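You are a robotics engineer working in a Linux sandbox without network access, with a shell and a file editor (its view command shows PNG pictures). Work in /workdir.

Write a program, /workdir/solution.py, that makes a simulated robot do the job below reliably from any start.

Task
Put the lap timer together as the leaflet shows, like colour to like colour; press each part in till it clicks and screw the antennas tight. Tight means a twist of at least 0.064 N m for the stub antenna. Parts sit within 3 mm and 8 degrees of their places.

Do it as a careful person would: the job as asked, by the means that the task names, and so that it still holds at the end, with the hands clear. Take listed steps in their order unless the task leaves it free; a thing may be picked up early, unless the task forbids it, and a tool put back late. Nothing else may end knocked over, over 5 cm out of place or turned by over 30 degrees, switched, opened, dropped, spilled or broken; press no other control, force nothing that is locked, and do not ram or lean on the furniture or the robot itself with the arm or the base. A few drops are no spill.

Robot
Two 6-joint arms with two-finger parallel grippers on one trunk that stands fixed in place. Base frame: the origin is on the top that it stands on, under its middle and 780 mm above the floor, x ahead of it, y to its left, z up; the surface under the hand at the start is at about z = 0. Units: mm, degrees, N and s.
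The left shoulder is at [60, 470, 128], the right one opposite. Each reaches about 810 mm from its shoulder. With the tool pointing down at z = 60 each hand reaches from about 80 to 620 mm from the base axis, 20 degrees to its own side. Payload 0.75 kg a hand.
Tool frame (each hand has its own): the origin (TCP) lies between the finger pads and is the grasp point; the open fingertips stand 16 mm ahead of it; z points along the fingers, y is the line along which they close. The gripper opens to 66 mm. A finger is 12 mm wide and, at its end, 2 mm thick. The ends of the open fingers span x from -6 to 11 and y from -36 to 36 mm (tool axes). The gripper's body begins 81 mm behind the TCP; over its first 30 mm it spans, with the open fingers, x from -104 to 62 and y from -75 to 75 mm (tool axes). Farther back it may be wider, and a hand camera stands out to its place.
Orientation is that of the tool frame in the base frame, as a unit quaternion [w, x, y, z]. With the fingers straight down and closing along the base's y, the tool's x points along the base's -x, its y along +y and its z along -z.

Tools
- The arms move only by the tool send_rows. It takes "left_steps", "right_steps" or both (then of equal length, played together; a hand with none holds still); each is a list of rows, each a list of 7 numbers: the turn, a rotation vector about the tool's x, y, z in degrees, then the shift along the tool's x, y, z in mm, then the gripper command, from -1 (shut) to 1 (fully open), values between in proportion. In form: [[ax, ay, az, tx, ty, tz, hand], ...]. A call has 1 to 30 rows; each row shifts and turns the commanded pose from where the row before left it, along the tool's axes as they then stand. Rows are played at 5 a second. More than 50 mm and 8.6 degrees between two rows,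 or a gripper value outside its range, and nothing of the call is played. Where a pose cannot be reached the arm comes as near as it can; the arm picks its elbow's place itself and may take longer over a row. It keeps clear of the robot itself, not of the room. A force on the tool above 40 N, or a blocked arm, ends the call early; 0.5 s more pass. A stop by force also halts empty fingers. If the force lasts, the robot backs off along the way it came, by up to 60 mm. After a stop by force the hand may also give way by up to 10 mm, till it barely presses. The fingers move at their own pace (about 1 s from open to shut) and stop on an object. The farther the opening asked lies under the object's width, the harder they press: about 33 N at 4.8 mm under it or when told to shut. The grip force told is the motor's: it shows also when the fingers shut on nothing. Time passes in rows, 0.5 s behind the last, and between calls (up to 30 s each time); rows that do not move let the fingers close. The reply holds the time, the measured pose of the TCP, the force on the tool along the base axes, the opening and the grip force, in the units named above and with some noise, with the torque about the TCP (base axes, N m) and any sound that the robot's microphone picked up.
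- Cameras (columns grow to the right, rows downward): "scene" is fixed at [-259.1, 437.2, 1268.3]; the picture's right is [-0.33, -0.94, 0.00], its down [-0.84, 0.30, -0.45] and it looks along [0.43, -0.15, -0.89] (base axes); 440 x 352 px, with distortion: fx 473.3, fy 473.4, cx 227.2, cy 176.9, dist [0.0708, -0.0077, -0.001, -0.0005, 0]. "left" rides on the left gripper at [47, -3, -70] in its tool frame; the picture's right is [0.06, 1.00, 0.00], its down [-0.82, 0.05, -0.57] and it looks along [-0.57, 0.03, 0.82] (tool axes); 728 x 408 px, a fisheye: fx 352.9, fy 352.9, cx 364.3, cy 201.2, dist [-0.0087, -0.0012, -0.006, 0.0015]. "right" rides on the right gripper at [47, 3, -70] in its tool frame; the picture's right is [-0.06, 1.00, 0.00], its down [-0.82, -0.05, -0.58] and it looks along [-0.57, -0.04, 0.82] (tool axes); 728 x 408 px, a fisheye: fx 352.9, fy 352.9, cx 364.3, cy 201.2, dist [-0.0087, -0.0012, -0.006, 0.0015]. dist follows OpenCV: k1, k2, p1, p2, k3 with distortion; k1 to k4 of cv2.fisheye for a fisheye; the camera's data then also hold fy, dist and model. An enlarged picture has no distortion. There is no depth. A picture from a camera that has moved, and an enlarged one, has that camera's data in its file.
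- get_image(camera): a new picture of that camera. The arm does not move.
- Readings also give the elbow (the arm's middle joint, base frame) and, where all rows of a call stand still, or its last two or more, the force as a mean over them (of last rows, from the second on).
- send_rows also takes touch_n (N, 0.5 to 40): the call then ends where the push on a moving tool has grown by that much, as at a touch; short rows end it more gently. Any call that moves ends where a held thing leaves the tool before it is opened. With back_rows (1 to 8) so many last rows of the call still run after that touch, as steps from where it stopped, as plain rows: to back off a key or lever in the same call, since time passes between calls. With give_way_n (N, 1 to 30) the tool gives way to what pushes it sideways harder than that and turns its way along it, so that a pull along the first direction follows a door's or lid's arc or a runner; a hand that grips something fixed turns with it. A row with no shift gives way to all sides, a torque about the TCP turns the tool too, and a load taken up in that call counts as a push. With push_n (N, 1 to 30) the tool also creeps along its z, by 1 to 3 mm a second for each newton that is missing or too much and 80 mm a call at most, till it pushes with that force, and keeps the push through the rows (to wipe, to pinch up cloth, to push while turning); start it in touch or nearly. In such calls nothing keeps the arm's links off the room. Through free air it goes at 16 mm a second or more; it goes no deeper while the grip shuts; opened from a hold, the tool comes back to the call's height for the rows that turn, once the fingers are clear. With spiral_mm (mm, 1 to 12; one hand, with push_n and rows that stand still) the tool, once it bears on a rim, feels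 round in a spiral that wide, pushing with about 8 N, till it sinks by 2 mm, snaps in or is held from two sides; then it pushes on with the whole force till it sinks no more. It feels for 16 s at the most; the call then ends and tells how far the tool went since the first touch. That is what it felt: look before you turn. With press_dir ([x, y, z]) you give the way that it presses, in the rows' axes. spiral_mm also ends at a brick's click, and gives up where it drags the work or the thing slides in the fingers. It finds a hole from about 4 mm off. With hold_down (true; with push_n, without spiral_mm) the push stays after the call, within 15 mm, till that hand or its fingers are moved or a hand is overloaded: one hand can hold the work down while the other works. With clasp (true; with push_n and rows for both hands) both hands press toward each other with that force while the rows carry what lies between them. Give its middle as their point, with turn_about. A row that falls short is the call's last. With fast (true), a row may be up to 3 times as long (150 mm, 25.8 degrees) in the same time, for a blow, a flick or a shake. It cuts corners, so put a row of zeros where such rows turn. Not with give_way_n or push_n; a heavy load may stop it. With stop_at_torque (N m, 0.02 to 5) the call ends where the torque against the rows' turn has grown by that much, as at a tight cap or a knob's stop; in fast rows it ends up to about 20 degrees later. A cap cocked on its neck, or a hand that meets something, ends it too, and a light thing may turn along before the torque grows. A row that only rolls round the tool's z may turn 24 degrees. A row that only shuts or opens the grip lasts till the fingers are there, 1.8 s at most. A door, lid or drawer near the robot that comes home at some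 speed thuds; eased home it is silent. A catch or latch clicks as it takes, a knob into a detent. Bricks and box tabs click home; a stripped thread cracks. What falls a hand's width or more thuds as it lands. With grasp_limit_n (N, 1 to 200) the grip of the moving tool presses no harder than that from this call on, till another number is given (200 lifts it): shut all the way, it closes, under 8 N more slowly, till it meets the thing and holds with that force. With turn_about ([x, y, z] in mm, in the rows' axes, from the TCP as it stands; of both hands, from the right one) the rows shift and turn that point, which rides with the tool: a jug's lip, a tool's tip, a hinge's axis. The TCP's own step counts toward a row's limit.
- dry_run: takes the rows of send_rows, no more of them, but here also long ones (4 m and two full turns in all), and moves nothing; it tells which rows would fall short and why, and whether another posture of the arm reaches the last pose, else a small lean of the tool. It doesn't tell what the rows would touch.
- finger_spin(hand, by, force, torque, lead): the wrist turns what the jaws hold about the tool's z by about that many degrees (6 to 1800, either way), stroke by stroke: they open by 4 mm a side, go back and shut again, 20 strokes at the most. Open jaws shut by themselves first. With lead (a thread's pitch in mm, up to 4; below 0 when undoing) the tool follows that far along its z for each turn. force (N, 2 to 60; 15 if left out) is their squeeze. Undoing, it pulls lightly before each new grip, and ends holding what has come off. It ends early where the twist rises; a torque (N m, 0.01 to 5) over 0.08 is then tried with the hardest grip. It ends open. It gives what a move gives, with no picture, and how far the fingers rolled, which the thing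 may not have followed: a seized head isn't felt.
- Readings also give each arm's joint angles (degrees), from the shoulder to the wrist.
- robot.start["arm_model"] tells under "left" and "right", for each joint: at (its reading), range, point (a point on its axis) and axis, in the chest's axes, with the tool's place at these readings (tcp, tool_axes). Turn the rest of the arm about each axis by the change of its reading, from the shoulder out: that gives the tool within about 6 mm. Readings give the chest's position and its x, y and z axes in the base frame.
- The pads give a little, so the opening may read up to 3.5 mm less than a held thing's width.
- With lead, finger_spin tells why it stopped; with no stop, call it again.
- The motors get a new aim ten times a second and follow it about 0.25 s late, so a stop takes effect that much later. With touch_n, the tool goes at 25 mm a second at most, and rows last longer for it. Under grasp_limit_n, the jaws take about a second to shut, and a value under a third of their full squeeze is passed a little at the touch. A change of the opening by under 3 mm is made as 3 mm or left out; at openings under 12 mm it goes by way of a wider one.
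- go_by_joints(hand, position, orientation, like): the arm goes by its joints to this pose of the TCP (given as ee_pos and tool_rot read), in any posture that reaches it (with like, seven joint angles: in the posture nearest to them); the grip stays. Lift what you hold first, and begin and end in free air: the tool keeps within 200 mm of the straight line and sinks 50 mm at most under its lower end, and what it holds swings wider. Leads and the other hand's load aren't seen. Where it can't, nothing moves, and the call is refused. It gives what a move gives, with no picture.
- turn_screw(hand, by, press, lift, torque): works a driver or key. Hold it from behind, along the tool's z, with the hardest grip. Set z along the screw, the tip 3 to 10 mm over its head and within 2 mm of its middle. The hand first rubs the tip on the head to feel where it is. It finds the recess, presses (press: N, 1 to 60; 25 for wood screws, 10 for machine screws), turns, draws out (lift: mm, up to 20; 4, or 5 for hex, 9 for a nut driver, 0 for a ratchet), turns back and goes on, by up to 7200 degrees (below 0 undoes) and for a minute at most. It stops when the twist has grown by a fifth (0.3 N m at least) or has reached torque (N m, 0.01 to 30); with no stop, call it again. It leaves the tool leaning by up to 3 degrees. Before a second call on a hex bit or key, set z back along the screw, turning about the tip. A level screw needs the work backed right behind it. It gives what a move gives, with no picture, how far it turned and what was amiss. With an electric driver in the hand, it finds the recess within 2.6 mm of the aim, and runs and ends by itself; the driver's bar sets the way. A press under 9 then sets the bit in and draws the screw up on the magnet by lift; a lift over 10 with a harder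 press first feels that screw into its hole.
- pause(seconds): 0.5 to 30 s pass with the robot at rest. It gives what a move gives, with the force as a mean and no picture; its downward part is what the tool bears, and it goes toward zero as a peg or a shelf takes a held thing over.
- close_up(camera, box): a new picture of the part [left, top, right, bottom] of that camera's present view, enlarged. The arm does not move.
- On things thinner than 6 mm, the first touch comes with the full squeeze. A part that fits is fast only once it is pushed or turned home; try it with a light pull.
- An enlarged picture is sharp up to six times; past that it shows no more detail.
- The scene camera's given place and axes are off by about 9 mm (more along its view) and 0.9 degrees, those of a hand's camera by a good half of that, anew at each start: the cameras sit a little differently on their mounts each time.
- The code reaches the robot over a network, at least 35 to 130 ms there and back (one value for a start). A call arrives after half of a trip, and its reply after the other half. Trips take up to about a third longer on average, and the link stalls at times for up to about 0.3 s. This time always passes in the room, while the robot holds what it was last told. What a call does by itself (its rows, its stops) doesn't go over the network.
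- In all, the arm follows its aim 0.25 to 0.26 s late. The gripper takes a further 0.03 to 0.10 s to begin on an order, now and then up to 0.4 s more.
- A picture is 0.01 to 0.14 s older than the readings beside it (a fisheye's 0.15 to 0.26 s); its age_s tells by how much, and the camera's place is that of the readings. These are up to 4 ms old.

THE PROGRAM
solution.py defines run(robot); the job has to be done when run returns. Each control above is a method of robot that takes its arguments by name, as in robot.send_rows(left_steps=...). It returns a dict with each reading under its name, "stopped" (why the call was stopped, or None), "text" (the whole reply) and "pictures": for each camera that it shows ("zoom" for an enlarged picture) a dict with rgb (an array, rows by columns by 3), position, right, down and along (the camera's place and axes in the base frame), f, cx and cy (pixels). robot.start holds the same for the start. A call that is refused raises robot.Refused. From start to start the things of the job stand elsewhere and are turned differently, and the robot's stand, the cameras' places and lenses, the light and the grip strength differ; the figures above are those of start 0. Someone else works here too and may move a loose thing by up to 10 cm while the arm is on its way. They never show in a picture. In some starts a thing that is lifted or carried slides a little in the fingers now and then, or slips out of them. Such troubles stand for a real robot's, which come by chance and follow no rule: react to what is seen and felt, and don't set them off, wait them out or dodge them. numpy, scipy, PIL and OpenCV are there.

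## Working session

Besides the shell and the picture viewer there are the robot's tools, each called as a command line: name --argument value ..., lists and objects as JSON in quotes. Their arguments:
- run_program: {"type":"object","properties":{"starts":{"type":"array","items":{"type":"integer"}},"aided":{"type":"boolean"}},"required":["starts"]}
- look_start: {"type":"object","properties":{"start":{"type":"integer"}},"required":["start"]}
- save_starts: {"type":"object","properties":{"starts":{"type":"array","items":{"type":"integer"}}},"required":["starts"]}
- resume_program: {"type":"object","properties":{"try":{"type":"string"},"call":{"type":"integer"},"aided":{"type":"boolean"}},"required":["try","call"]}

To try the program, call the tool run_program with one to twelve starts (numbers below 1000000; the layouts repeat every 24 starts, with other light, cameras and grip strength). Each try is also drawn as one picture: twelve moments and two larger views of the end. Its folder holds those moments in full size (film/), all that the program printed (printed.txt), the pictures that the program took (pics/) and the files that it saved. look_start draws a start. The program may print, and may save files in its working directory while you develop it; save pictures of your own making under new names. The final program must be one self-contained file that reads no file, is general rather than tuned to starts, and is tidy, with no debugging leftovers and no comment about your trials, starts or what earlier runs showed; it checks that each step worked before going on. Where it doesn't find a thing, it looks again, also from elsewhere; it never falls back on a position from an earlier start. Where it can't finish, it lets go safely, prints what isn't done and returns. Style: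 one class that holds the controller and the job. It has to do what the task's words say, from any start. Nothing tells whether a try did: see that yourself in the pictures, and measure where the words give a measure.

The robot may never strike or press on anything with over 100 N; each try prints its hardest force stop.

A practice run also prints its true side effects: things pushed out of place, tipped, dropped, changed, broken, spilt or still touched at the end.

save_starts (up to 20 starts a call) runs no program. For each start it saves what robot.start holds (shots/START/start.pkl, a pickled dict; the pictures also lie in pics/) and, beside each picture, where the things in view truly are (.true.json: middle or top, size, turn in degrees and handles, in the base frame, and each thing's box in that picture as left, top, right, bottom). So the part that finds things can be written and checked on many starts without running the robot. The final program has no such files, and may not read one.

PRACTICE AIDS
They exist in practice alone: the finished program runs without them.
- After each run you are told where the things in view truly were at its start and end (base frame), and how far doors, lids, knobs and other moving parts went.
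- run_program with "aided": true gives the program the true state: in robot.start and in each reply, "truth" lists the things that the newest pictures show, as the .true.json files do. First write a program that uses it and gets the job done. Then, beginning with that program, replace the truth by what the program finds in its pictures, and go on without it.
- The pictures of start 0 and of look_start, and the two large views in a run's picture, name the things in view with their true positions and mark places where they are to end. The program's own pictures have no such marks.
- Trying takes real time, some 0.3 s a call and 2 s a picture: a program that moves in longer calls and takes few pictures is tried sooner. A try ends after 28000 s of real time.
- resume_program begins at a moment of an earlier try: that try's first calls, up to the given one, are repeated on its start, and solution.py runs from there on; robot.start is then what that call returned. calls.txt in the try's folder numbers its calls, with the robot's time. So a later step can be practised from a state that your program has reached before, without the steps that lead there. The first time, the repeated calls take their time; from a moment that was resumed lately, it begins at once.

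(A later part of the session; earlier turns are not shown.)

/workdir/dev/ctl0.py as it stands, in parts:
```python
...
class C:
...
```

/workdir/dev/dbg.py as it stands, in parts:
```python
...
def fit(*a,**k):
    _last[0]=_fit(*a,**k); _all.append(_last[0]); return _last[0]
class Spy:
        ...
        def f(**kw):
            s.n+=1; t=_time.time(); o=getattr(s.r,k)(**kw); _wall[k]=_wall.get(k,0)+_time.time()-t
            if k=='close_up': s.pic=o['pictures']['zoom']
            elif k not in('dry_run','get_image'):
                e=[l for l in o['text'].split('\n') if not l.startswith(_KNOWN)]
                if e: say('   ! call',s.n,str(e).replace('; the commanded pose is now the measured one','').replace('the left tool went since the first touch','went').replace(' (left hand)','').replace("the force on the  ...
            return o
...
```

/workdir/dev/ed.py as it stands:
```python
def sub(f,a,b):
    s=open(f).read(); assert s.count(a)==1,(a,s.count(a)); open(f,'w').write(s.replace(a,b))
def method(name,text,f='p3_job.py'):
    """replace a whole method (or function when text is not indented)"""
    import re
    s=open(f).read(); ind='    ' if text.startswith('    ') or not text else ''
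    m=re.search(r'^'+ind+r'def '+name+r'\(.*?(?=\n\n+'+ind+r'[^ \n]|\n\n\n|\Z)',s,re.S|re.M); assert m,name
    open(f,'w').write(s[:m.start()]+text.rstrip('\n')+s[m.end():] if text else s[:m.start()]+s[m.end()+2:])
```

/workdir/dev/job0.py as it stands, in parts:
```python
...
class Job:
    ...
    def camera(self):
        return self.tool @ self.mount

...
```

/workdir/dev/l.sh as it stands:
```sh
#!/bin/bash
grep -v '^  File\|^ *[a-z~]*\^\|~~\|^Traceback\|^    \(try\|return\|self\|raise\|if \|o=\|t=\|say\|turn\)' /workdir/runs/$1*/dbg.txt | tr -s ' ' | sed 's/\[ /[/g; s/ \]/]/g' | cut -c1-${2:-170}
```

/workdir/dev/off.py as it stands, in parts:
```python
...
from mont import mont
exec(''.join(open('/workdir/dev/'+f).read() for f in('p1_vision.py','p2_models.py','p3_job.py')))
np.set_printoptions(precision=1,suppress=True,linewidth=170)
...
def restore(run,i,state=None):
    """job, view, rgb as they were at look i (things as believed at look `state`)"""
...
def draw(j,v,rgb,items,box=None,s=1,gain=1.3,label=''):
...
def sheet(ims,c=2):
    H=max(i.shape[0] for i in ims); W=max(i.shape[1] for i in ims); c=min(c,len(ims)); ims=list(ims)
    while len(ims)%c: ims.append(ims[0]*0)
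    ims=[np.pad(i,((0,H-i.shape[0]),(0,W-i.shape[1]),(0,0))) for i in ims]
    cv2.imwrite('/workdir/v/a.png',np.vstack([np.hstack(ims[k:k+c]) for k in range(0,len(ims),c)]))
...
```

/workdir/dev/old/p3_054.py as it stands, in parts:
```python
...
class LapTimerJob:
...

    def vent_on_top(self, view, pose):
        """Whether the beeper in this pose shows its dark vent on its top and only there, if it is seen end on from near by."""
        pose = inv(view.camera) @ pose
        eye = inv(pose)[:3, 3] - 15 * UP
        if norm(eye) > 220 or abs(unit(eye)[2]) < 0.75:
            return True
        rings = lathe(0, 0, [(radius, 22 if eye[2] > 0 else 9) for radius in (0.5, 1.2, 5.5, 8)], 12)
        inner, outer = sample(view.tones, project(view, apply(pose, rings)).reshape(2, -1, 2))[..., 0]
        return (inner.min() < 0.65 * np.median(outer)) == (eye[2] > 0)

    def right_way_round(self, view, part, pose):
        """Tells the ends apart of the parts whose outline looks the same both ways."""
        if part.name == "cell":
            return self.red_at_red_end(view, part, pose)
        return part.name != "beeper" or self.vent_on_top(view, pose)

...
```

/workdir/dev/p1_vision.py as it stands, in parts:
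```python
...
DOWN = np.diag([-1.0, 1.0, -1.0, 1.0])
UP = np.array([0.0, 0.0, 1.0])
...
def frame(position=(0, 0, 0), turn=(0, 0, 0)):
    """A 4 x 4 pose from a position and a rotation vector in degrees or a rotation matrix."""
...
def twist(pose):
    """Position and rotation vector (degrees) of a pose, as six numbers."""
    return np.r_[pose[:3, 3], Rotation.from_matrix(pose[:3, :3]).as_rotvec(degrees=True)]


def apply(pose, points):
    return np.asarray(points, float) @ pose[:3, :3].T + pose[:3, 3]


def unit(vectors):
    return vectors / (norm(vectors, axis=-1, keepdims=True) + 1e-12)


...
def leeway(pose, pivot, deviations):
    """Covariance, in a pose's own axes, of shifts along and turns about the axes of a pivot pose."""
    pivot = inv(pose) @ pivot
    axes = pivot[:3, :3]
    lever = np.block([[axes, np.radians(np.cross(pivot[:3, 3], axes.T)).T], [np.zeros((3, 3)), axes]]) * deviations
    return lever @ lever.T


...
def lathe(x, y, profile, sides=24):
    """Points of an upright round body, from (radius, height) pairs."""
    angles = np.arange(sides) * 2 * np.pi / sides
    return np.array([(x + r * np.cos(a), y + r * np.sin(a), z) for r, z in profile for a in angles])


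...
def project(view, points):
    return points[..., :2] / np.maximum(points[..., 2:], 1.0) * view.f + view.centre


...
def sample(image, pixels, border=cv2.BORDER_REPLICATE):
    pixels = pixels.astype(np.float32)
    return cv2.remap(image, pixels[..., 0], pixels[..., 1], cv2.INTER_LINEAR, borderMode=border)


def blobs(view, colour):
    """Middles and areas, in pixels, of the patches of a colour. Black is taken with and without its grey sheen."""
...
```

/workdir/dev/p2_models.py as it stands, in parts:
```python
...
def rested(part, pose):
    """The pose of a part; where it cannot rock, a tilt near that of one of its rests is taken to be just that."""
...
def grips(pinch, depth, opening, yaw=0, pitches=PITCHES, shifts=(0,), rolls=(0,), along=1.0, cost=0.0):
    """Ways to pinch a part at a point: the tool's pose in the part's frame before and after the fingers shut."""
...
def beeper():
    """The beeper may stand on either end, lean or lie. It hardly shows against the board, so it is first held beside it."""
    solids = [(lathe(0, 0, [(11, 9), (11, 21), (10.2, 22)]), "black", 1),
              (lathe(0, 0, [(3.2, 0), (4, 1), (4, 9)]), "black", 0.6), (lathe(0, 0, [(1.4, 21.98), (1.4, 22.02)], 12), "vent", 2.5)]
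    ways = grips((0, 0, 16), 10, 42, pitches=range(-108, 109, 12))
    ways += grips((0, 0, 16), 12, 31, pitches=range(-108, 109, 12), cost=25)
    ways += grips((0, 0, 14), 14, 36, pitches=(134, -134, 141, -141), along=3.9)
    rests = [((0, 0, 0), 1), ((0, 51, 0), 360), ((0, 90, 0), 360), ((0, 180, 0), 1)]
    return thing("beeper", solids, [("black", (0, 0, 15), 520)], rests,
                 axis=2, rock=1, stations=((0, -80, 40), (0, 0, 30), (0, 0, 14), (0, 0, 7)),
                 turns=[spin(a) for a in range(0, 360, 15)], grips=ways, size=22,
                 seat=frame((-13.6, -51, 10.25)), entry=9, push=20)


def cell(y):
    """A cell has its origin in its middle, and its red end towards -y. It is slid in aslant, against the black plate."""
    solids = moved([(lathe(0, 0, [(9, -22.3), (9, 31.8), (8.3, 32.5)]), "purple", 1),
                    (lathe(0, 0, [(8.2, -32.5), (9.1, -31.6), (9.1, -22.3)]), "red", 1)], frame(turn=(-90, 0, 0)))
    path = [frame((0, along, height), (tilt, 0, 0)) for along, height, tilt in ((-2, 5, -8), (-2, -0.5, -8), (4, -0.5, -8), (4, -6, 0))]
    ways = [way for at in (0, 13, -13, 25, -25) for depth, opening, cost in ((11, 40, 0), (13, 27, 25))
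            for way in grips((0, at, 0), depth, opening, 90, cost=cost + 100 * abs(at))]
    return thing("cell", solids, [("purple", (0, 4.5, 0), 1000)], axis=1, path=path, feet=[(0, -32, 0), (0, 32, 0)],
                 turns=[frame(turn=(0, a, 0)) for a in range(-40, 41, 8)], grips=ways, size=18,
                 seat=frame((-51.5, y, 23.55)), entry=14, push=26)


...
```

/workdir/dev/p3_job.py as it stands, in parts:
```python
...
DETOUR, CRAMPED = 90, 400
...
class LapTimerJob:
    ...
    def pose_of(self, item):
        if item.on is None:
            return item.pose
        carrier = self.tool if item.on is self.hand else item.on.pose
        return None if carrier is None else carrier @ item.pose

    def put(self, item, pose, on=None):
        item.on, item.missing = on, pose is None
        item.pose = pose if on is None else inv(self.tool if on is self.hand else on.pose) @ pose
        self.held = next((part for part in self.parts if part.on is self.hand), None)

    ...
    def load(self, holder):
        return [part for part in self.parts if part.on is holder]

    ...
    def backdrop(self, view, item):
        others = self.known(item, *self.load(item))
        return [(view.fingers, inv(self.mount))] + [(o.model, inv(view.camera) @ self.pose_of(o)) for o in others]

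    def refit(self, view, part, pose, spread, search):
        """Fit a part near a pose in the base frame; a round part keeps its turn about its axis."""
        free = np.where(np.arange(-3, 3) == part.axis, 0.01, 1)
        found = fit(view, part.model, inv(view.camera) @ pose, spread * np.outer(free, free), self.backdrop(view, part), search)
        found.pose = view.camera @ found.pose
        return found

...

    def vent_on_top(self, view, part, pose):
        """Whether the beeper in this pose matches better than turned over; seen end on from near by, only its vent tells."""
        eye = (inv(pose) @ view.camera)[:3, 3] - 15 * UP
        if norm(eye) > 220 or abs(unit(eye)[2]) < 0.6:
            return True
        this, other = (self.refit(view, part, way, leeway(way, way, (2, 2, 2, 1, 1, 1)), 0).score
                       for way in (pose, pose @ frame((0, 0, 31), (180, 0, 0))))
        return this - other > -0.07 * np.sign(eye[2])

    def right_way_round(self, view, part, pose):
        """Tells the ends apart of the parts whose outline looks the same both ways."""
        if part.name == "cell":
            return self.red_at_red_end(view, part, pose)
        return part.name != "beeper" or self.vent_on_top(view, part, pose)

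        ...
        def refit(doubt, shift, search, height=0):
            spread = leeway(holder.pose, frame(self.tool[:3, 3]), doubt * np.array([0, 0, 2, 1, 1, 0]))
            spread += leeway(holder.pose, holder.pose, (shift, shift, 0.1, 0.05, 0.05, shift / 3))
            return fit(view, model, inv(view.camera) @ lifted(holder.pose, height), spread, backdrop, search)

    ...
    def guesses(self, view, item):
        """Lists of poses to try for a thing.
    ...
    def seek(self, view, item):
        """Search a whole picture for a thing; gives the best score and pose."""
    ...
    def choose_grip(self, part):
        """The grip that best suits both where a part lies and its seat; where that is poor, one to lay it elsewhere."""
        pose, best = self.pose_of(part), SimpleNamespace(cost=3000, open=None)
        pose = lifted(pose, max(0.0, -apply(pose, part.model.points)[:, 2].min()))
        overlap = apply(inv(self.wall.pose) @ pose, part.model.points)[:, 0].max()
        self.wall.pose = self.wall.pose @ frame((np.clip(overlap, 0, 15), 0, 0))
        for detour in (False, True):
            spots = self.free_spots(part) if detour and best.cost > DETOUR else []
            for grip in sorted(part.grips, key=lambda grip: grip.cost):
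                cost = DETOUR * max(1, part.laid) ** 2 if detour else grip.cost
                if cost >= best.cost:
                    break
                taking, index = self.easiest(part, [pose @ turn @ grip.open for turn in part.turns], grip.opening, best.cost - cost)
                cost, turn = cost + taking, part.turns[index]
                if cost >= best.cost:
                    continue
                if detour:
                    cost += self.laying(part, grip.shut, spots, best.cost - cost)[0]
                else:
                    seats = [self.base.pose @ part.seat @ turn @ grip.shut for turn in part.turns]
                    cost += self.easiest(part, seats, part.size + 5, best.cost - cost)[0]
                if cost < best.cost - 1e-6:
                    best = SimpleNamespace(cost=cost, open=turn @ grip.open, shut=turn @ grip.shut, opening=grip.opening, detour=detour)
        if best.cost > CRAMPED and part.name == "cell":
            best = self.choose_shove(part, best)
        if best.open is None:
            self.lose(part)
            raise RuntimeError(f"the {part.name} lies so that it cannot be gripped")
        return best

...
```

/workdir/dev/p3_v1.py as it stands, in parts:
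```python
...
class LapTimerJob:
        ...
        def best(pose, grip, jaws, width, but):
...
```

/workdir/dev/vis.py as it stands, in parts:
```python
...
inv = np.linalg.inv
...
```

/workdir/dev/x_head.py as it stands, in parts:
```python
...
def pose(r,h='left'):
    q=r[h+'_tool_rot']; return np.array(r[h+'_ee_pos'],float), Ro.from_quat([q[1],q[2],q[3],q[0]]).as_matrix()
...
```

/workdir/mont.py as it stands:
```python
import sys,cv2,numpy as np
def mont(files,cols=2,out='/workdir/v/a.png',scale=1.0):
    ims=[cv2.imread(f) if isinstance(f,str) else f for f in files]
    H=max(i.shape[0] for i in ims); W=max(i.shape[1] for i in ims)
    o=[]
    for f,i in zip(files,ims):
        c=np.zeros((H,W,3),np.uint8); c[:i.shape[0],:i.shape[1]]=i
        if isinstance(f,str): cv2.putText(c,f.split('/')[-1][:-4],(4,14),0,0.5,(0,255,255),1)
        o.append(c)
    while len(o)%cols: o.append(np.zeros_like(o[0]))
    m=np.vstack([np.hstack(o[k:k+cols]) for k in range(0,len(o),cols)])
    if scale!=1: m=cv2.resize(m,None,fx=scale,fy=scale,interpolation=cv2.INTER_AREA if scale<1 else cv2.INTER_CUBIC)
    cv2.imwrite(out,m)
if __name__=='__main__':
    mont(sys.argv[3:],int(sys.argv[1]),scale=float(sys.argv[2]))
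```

```bash
cd /workdir/dev && cat > t51.py <<'E'
from off import *
ims=[]
for i in (72,76,84,88):
    j,v,rgb=restore('057_start125',i); p=j.parts[5]
    P=project(v,apply(inv(v.camera),np.array([222,280,11.]))); w=200
    x=int(np.clip(P[0]-w/2,0,v.size[0]-w)); y=int(np.clip(P[1]-w/2,0,v.size[1]-w))
    q=frame((222.5,281,0)); f=j.refit(v,p,q,leeway(q,q,(8,8,8,1,1,1)),40); q=f.pose
    print(i,'rise',j.rise,j.lean,twist(q),f.score,[round(j.refit(v,p,way,leeway(way,way,(2,2,2,1,1,1)),0).score,2) for way in (q,q@frame((0,0,31),(180,0,0)))],len(blobs(v,'black')))
    j.put(p,q); ims.append(draw(j,v,rgb,[p],(x,y,w,w),1.8,1.8,'p%d'%i)); j.put(p,None)
    for poses in j.guesses(v,p): print('   ',len(poses),twist(poses[0]))
sheet(ims,4)
E
python3 t51.py; ./l.sh 057_start125 200 | grep 'p7[0-6] \|p8[3-8] ' | cut -c1-120
```

```text
72 rise 1.1272698814679245 [-1.2 -0.5  0. ] [222.3 281.7   0.7   0.1   0.2  -0. ] 0.9018054043790116 [np.float64(0.9), np.float64(0.87)] 31
    1 [224.  281.6   0.    0.    0.    0. ]
    30 [213.  281.6   2.9   0.   51.    0. ]
    30 [210.  281.5  11.    0.   90.    0. ]
    1 [226.1 281.4  22.    0.  180.    0. ]
    1 [228.6 181.2   0.    0.    0.    0. ]
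    30 [217.8 179.5   2.9   0.   51.    0. ]
    30 [214.8 178.7  11.    0.   90.    0. ]
    1 [231.  176.1  22.    0.  180.    0. ]
    1 [370.2 260.2  17.5   0.    0.    0. ]
    30 [362.  259.7  20.4   0.   51.    0. ]
    30 [360.3 259.5  28.5   0.   90.    0. ]
    1 [380.4 258.8  39.5   0.  180.    0. ]
    1 [360.6 281.4  14.7   0.    0.    0. ]
    30 [352.1 281.3  17.6   0.   51.    0. ]
    30 [350.3 281.2  25.7   0.   90.    0. ]
    1 [370.  281.1  36.7   0.  180.    0. ]
    1 [361.8 242.8  12.9   0.    0.    0. ]
    30 [353.3 242.   15.8   0.   51.    0. ]
    30 [351.5 241.7  23.9   0.   90.    0. ]
    1 [371.2 240.5  34.9   0.  180.    0. ]
76 rise 1.2608829338947771 [-1.3 -0.6  0. ] [222.6 281.4   0.7   0.    0.3  -0. ] 0.9090445693592881 [np.float64(0.91), np.float64(0.88)] 30
    1 [224.  280.5   0.    0.    0.    0. ]
    30 [212.9 280.    2.9   0.   51.    0. ]
    30 [209.8 279.7  11.    0.   90.    0. ]
    1 [225.6 278.9  22.    0.  180.    0. ]
    1 [334.9 337.1  12.9   0.    0.    0. ]
    30 [325.7 337.5  15.8   0.   51.    0. ]
    30 [323.6 337.7  23.9   0.   90.    0. ]
    1 [342.2 338.2  34.9   0.  180.    0. ]
    1 [292.2 248.7  14.6   0.    0.    0. ]
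    30 [282.3 247.6  17.4   0.   51.    0. ]
    30 [279.8 247.1  25.6   0.   90.    0. ]
    1 [297.4 245.4  36.6   0.  180.    0. ]
    1 [302.8 193.1   6.    0.    0.    0. ]
    30 [293.  191.2   8.8   0.   51.    0. ]
    30 [290.5 190.2  17.    0.   90.    0. ]
    1 [308.2 187.3  28.    0.  180.    0. ]
    1 [265.7 321.7  13.2   0.    0.    0. ]
    30 [255.3 321.8  16.1   0.   51.    0. ]
    30 [252.6 321.9  24.2   0.   90.    0. ]
    1 [269.5 322.1  35.2   0.  180.    0. ]
84 rise 1.4174890782277885 [-1.5 -0.5  0. ] [222.1 281.5   0.9   0.1   0.2  -0. ] 0.9040743129327699 [np.float64(0.89), np.float64(0.86)] 27
    1 [223.6 280.6   0.    0.    0.    0. ]
    30 [212.4 280.1   2.9   0.   51.    0. ]
    30 [209.4 279.8  11.    0.   90.    0. ]
    1 [225.2 279.   22.    0.  180.    0. ]
    1 [334.2 337.2  12.9   0.    0.    0. ]
    30 [325.  337.6  15.8   0.   51.    0. ]
    30 [322.8 337.8  23.9   0.   90.    0. ]
    1 [341.4 338.3  34.9   0.  180.    0. ]
    1 [292.5 248.2  14.6   0.    0.    0. ]
    30 [282.6 247.1  17.4   0.   51.    0. ]
    30 [280.1 246.6  25.6   0.   90.    0. ]
    1 [297.7 244.9  36.6   0.  180.    0. ]
    1 [265.3 321.4  13.3   0.    0.    0. ]
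    30 [254.9 321.6  16.2   0.   51.    0. ]
    30 [252.2 321.6  24.3   0.   90.    0. ]
    1 [269.1 321.8  35.3   0.  180.    0. ]
88 rise 1.5978578297802244 [-1.4 -0.5  0. ] [222.5 281.6   1.1  -0.    0.1  -0. ] 0.913231084648993 [np.float64(0.91), np.float64(0.89)] 32
    1 [224.  280.8   0.    0.    0.    0. ]
    30 [212.9 280.3   2.9   0.   51.    0. ]
    30 [209.9 280.   11.    0.   90.    0. ]
    1 [225.7 279.3  22.    0.  180.    0. ]
    1 [335.  337.1  12.9   0.    0.    0. ]
    30 [325.8 337.5  15.8   0.   51.    0. ]
    30 [323.6 337.7  23.9   0.   90.    0. ]
    1 [342.3 338.3  34.9   0.  180.    0. ]
    1 [291.5 247.7  14.6   0.    0.    0. ]
    30 [281.6 246.6  17.4   0.   51.    0. ]
    30 [279.2 246.1  25.6   0.   90.    0. ]
    1 [296.8 244.5  36.6   0.  180.    0. ]
    1 [304.3 193.1   6.4   0.    0.    0. ]
    30 [294.5 191.2   9.3   0.   51.    0. ]
    30 [292.1 190.2  17.4   0.   90.    0. ]
    1 [309.9 187.4  28.5   0.  180.    0. ]
    1 [265.2 320.6  13.9   0.    0.    0. ]
    30 [254.8 320.8  16.8   0.   51.    0. ]
    30 [252.1 320.8  24.9   0.   90.    0. ]
    1 [269.1 321.   35.9   0.  180.    0. ]
 p70 base 0.73 424 [346.2 294.5 1.2] lean [-1. -0.3] rise 0.9 
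 p71 base 0.76 274 [344.1 299.7 1.6] lean [-1.2 -0.5] rise 1.1 
 p71 rack 0.77 327 [331.5 87.1 -1.9] lean [-1.2 -0.5] rise 1.1 
 p72 seek beeper 0.61 [231.2 270. -7.3 -47.3 34.8 98.8] 4s
 p73 sight 0.40/153 0.14/152 None
 p74 base 0.75 400 [345.8 298.6 1.7] lean [-1.3 -0.7] rise 0.8 
 p74 rack 0.87 412 [332.9 85.9 -1.4] lean [-1.4 -0.6] rise 0.7 
 p74 seek beeper 0.95 [223.2 280.2 -1.2 -0. -0. -0.1] 1s
 p75 base 0.75 287 [344.8 299.7 1.4] lean [-1.2 -0.6] rise 1.2 
 p75 rack 0.89 447 [332.4 86.8 -1.5] lean [-1.3 -0.6] rise 1.3 
 p76 seek beeper 0.62 [227. 265.5 -9.5 -39.2 39.9 80.6] 5s
 p83 base 0.71 287 [344.3 299.5 1.4] lean [-1.4 -0.5] rise 1.4 
 p83 rack 0.90 448 [331.9 86.9 -1.5] lean [-1.5 -0.5] rise 1.4 
 p84 seek beeper 0.66 [227.8 265.6 -9.7 -41.7 38.4 85.9] 2s
 p85 sight 0.39/159 0.35/148 None
 p86 base 0.73 412 [345. 298.5 1.6] lean [-1.5 -0.6] rise 0.7 
 p86 rack 0.88 407 [332.6 85.6 -1.3] lean [-1.6 -0.6] rise 0.7 
 p86 seek beeper 0.93 [222.6 280.1 -1.4 -0. -0. 0.] 2s
 p87 base 0.74 284 [344.3 299.7 1.3] lean [-1.4 -0.5] rise 1.5 
 p87 rack 0.90 445 [332. 87.1 -1.5] lean [-1.4 -0.5] rise 1.6 
 p88 seek beeper 0.92 [222.5 281.6 1.1 -0. -0. 0.4] 7s
```

View /workdir/v/a.png

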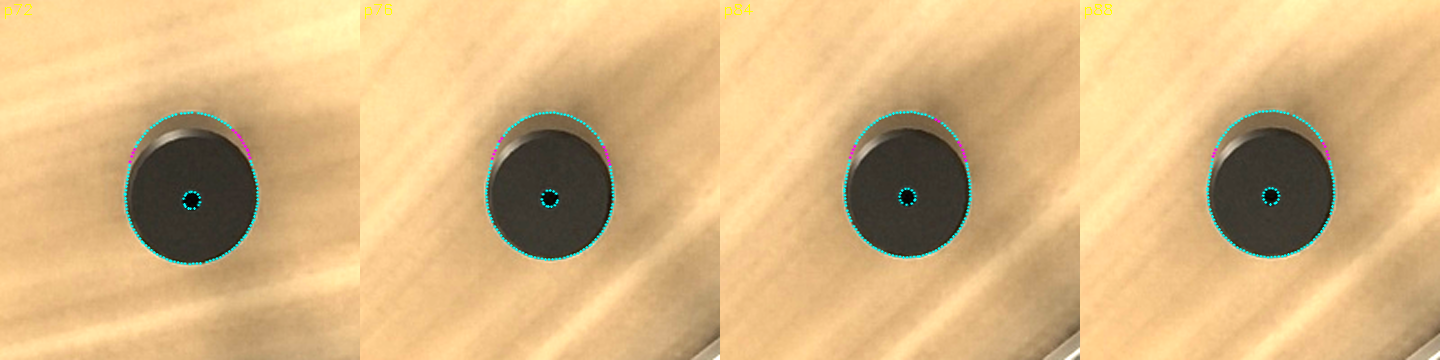

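```bash
cd /workdir/dev && cat > t52.py <<'E'
from off import *
for i in (72,76,84,88):
    j,v,rgb=restore('057_start125',i); p=j.parts[5]; j.put(p,None); bd=j.backdrop(v,p)
    G=list(j.guesses(v,p))
    for q in (G[0][0],G[3][0]):
        ref=lambda pose,o,sp: fit(v,p.model,inv(v.camera)@pose,leeway(pose,frame(pose[:3,3]),(8,8,4,3,3,6)),o,spans=sp)
        f=ref(q,bd[:1],(int(v.f/25),4)); r=v.camera@f.pose; g=ref(r,bd,(12,8,5,3,3,3)); r2=rested(p,v.camera@g.pose)
        sc=lambda q:[round(float(j.refit(v,p,way,leeway(way,way,(2,2,2,1,1,1)),0).score),2) for way in (q,q@frame((0,0,31),(180,0,0)))]
        print(i,twist(r),'%.2f'%f.score,sc(r),twist(v.camera@g.pose),'%.2f'%g.score,sc(r2))
E
python3 t52.py
```

```text
72 [224.2 281.3  -1.8  -0.7  -2.8  -0.1] 0.79 [0.78, 0.88] [222.4 281.5   0.6  -0.3  -0.1  -0.9] 0.90 [0.9, 0.87]
72 [224.8 281.3  22.9  -1.4 178.4  -0.5] 0.66 [0.7, 0.73] [223.5 281.7  25.6  -2.2 176.7  -1.7] 0.77 [0.87, 0.89]
76 [224.3 279.6  -2.7  -2.7  -2.1  -0.3] 0.75 [0.8, 0.84] [224.3 279.4  -2.2  -3.7  -2.3  -0.3] 0.76 [0.92, 0.89]
76 [225.3 278.8  19.6   1.3 176.8  -1.7] 0.69 [0.74, 0.64] [224.8 278.8  18.8   1.  173.8  -2. ] 0.76 [0.6, 0.53]
84 [223.4 279.9  -1.9  -2.4  -1.3   0.2] 0.77 [0.82, 0.87] [222.1 281.2   0.6  -0.6   0.6  -0.3] 0.91 [0.9, 0.87]
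84 [224.7 278.9  20.    0.3 176.7  -1.4] 0.68 [0.72, 0.67] [224.3 278.9  19.3  -0.1 173.6  -1.6] 0.79 [0.61, 0.52]
88 [223.8 280.2  -1.5  -2.5  -1.9   0.6] 0.76 [0.84, 0.9] [222.5 281.4   1.   -0.7   0.    0.4] 0.92 [0.91, 0.89]
88 [225.1 279.3  20.5  -1.3 177.   -1.3] 0.61 [0.67, 0.55] [224.7 279.1  19.4  -1.4 173.5  -1.2] 0.78 [0.57, 0.44]
```

```bash
cd /workdir/dev && cat > t53.py <<'E'
from off import *
R=pickle.load(open('vent2.pkl','rb'))
def flipped(r): return r['run']=='051_start51' or r['run']=='049_start51' and r['i']>=51 or r['run']=='055_start123' and r['i']>=52
def feat(img,a,b):
    g=np.arange(-4,4.1,0.5); C=np.array(list(product(g,g,[0])))
    P=C[:,None]+lathe(0,0,[(a,0),(b,0)],12)
    t=sample(img,(P[...,:2]+12)*4); inner,ring=t[:,:12],t[:,12:]
    return ((ring.min(1)-inner.max(1))/ring.mean(1)).max()
np.set_printoptions(precision=2)
for a,b in ((0.5,2.6),(0.7,2.6),(0.5,2.2)):
  rows=np.array([(flipped(r),h['dist'],h['cos'],h['f'],feat(h['img'],a,b)) for r in R for h in r['h']],float)
  for fl in (0,1):
    for name,m in (('near end-on',(rows[:,2]>0.75)&(rows[:,3]>400)),('near slant',(rows[:,2]<=0.75)&(rows[:,3]>400)),('wide',rows[:,3]<400)):
      s=rows[m&(rows[:,0]==fl)]
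      if len(s): print(a,b,'flipped' if fl else 'upright',name,len(s),np.percentile(s[:,4],(0,1,5,50,95,100)))
print([(r['run'],r['i'],round(h['cos'],2),round(h['score'],2)) for r in R for h in r['h'] if not flipped(r) and h['cos']>0.75 and feat(h['img'],0.5,2.6)<0.3])
E
python3 t53.py
```

```text
0.5 2.6 upright near end-on 368 [-0.03  0.26  0.57  0.82  0.91  0.94]
0.5 2.6 upright near slant 78 [-0.09 -0.02  0.04  0.82  0.91  0.93]
0.5 2.6 upright wide 24 [0.43 0.44 0.47 0.67 0.83 0.85]
0.5 2.6 flipped near end-on 44 [-0.03 -0.03 -0.01  0.04  0.2   0.26]
0.5 2.6 flipped near slant 6 [-0.01 -0.01 -0.01  0.    0.02  0.02]
0.7 2.6 upright near end-on 368 [-0.03  0.21  0.56  0.78  0.88  0.92]
0.7 2.6 upright near slant 78 [-0.09 -0.03  0.02  0.75  0.88  0.9 ]
0.7 2.6 upright wide 24 [0.36 0.37 0.4  0.6  0.77 0.77]
0.7 2.6 flipped near end-on 44 [-0.04 -0.04 -0.03  0.    0.12  0.18]
0.7 2.6 flipped near slant 6 [-0.01 -0.01 -0.01 -0.01 -0.   -0.  ]
0.5 2.2 upright near end-on 368 [-0.02  0.24  0.53  0.79  0.9   0.96]
0.5 2.2 upright near slant 78 [-0.06 -0.01  0.03  0.76  0.87  0.91]
0.5 2.2 upright wide 24 [0.38 0.39 0.43 0.61 0.81 0.82]
0.5 2.2 flipped near end-on 44 [-0.04 -0.04 -0.03 -0.    0.1   0.18]
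0.5 2.2 flipped near slant 6 [-0.02 -0.02 -0.02 -0.01  0.01  0.01]
[('044_start47', 40, np.float64(0.8), np.float64(0.99)), ('044_start47', 40, np.float64(0.8), np.float64(1.0)), ('055_start122', 29, np.float64(0.78), np.float64(1.0)), ('055_start122', 29, np.float64(0.78), np.float64(1.0))]
```

```bash
cd /workdir/dev && python3 - <<'E'
from ed import *
method('vent_on_top','''    def vent_on_top(self, view, pose):
        """Whether the beeper in this pose shows its vent, a dark dot, on top and only there, if seen end on from near by."""
        pose = inv(view.camera) @ pose
        eye = inv(pose)[:3, 3] - 15 * UP
        if norm(eye) > 220 or abs(unit(eye)[2]) < 0.85:
            return True
        steps = np.arange(-4, 4.1, 0.5)
        spots = np.array(list(product(steps, steps, [22 if eye[2] > 0 else 9])))
        rings = spots[:, None] + lathe(0, 0, [(0.7, 0), (2.6, 0)], 12)
        dot, around = np.split(sample(view.tones, project(view, apply(pose, rings)))[..., 0], 2, axis=1)
        return (around.min(1) - dot.max(1) > 0.3 * around.mean(1)).any() == (eye[2] > 0)
''')
sub('p3_job.py','self.vent_on_top(view, part, pose)','self.vent_on_top(view, pose)')
sub('p2_models.py','''    ways = [way for at in (0, 13, -13, 25, -25) for depth, opening, cost in ((11, 40, 0), (13, 27, 25))
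            for way in grips((0, at, 0), depth, opening, 90, cost=cost + 100 * abs(at))]
''','''    kinds = (11, 40, (0,), 0), (13, 27, (0,), 4), (13, 20, (4, -4), 14)
    ways = [way for at in (0, 13, -13, 25, -25) for depth, opening, shifts, cost in kinds
            for way in grips((0, at, 0), depth, opening, 90, shifts=shifts, cost=cost + 100 * abs(at))]
''')
sub('p2_models.py','''    """A cell has its origin in its middle, and its red end towards -y. It is slid in aslant, against the black plate."""''',
'''    """A cell has its origin in its middle, and its red end towards -y. It is slid in aslant, against the black plate.

    Where it lies close beside something, one finger grazes it on the way down.
    """''')
sub('p2_models.py','pitches=range(-108, 109, 12), cost=25)','pitches=range(-108, 109, 12), cost=10)')
sub('p3_job.py','''        if best.cost > CRAMPED and part.name == "cell":
''','''        best.cost += 120 * sum(norm(old[:3, 3] - pose[:3, 3]) < 35 for old in part.tried)
        if best.cost > CRAMPED and part.name == "cell":
''')
E
cat > t47.py <<'E'
from off import *
import off
for run,idx in (('055_start123',(49,52,54,56,59,60,63)),('051_start51',(3,4,9,10)),('049_start51',(47,51,52)),('057_start125',(72,76,80,84,88))):
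  for i in idx:
    j,v,rgb=restore(run,i); p=j.parts[5]
    j.put(p,None); res=[]
    p.last_seen=frame((130,230,0)) if run[:3]=='055' else None; t=time.time(); s,q=j.seek(v,p)
    print(run,i,'%.2f'%s,None if q is None else twist(q),round(time.time()-t,1))
E
python3 t47.py
cat > t54.py <<'E'
from off import *
for run,i in (('057_start128',83),('057_start128',88),('057_start128',93),('057_start126',77)):
    j,v,rgb=restore(run,i); p=j.parts[7]
    for n in range(4):
        t=time.time(); g=j.choose_grip(p); T=j.pose_of(p)@g.open
        print(run,i,'%.0f'%g.cost,'SHOVE %s'%g.shove[:2,3] if not g.opening else 'DETOUR' if g.detour else '',twist(T@DOWN),g.opening,'%.1fs'%(time.time()-t)); p.tried.append(T)
E
python3 t54.py
```

```text
055_start123 49 0.86 [175.3 228.1   1.    0.    0.    0.8] 2.0
055_start123 52 0.77 [ 125.3  241.3   24.1   -0.1 -180.     0. ] 1.0
055_start123 54 0.68 [126.1 238.8  19.3   3.2 180.   -0. ] 0.4
055_start123 56 0.77 [124.4 240.5  24.6  -0.1 180.    0. ] 0.5
055_start123 59 0.77 [124.8 240.6  24.    0.2 180.   -0. ] 0.4
055_start123 60 0.77 [123.6 241.3  -1.7  -0.    0.   -0.2] 1.0
055_start123 63 0.66 [125.1 239.2  19.2   3.  180.   -0. ] 0.4
051_start51 3 0.80 [  82.5  237.6   21.     0.6 -172.2   -3.5] 0.4
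051_start51 4 0.75 [  79.4  235.3   24.1   -1.4 -180.     0. ] 0.5
051_start51 9 0.69 [164.5 222.8  24.8   1.7 180.   -0. ] 1.1
051_start51 10 0.67 [ 164.9  222.7   24.3   -0.5 -180.     0. ] 1.2
049_start51 47 0.92 [175.4 228.   -0.1   0.    0.   -0.6] 1.1
049_start51 51 0.80 [  81.2  238.3   22.5    0.2 -180.    -0. ] 0.4
049_start51 52 0.80 [  81.6  237.5   23.7   -0.3 -180.    -0. ] 0.4
057_start125 72 0.90 [222.3 281.6   0.6  -0.   -0.   -0.9] 1.6
057_start125 76 0.76 [223.6 280.4  -2.3  -0.   -0.   -0.3] 1.6
057_start125 80 0.92 [222.4 281.4   0.4  -0.    0.    0.3] 1.6
057_start125 84 0.91 [222.2 281.4   0.6  -0.    0.   -0.3] 1.1
057_start125 88 0.92 [222.5 281.6   1.   -0.    0.    0.4] 1.5
057_start128 83 60  [152.4  15.1  24.9   5.   20.9  76.7] 28 0.6s
057_start128 83 180  [151.9  12.5  25.4  13.   10.7  75.3] 28 0.5s
057_start128 83 311  [ 151.4   10.5   25.5  -11.5   13.9 -103.4] 28 0.6s
057_start128 83 236 SHOVE [-14.6 -58.2] [ 165.5   51.6   26.7  -22.3   -0.4 -103.1] 0 3.8s
057_start128 88 79  [150.4  12.6  24.2   6.2  21.5  76.1] 28 0.6s
057_start128 88 220  [149.8   9.9  24.7  14.   11.3  74.7] 28 4.4s
057_start128 88 346  [149.1  15.5  23.   -8.7  26.4  75.8] 28 4.3s
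057_start128 88 263 SHOVE [-10.1 -38.7] [ 164.2   44.4   25.   -13.5   16.8 -103.7] 0 8.4s
057_start128 93 39  [150.    7.6  17.7   7.1  18.3  77.1] 28 0.4s
057_start128 93 161  [ 149.6    5.7   18.   -19.4    7.5 -101.3] 28 0.4s
057_start128 93 300  [151.3   4.6  17.9  21.5  13.6  73.5] 28 0.5s
057_start128 93 234 SHOVE [ -7.6 -39.3] [ 162.1   42.6   12.5  -20.9    9.3 -101.2] 0 4.4s
057_start126 77 22  [ 144.5   69.2   16.1   -4.6   19.8 -110.9] 27 0.2s
057_start126 77 147  [145.2  71.1  16.3  17.8   4.2  67.6] 27 0.2s
057_start126 77 268  [ 143.9   72.4   16.7  -11.     4.1 -111.1] 27 0.3s
057_start126 77 391  [144.6  74.2  16.5   3.7  10.   68.4] 27 0.3s
```

```bash
cd /workdir/dev && ls && cat b.sh final.sh && cat x4.py && wc -l p1_vision.py p2_models.py p3_job.py
```

```text
a0.txt
a1.txt
ana1.py
arm.py
axis.pkl
b.sh
base_cal.pkl
base_cal2.pkl
beep.pkl
beep2.pkl
brief.sh
cal.py
cal_base.py
cal_base2.py
cal_f3.py
cal_f4.py
cal_fing.py
cal_fing2.py
cal_misc.py
cal_rack.py
ctl0.py
dbg.py
dbg0.py
dry.py
dry2.py
dry3.py
e.py
e1.py
e2.py
e3.py
e4.py
e5.py
e6.py
e7.py
e8.py
ed.py
final.sh
job0.py
l.sh
lib.py
mine.py
mine2.py
models.py
off.py
old
ortho.py
p1_vision.py
p2_models.py
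p3_job.py
p3_v1.py
pecks.py
rack_cal.pkl
show.py
t.py
t10.py
t11.py
t12.py
t13.py
t14.py
t15.py
t16.py
t17.py
t18.py
t19.py
t2.py
t20.py
t21.py
t3.py
t30.py
t31.py
t32.py
t33.py
t34.py
t35.py
t36.py
t37.py
t38.py
t39.py
t4.py
t40.py
t41.py
t42.py
t43.py
t44.py
t45.py
t46.py
t47.py
t48.py
t49.py
t5.py
t50.py
t51.py
t52.py
t53.py
t54.py
t6.py
t7.py
t8.py
t9.py
vent.pkl
vent2.pkl
vis.py
x1.py
x2.py
x3.py
x4.py
x5.py
x6.py
x7.py
x8.py
x_head.py
#!/bin/bash
cd /workdir/dev; cat p1_vision.py p2_models.py p3_job.py dbg.py $1 > ../solution.py; python3 -m py_compile ../solution.py && echo built
#!/bin/bash
cd /workdir/dev; (cat p1_vision.py p2_models.py p3_job.py; printf '\n\ndef run(robot):\n    LapTimerJob(robot).run()\n') > ../solution.py; python3 -m py_compile ../solution.py && echo built final; wc -l ../solution.py
def run(robot):
    j=D(robot,RUN,CALL)
    def f():
        for k,p in SEEN.items(): j.put(j.parts[k],frame(p)); j.lose(j.parts[k])
        for part in j.parts[:UPTO]:
            for _ in range(8):
                if not part.done: j.attempt(j.install,part)
        j.attempt(j.withdraw)
    j.go(f)
  344 p1_vision.py
  200 p2_models.py
  946 p3_job.py
 1490 total
```

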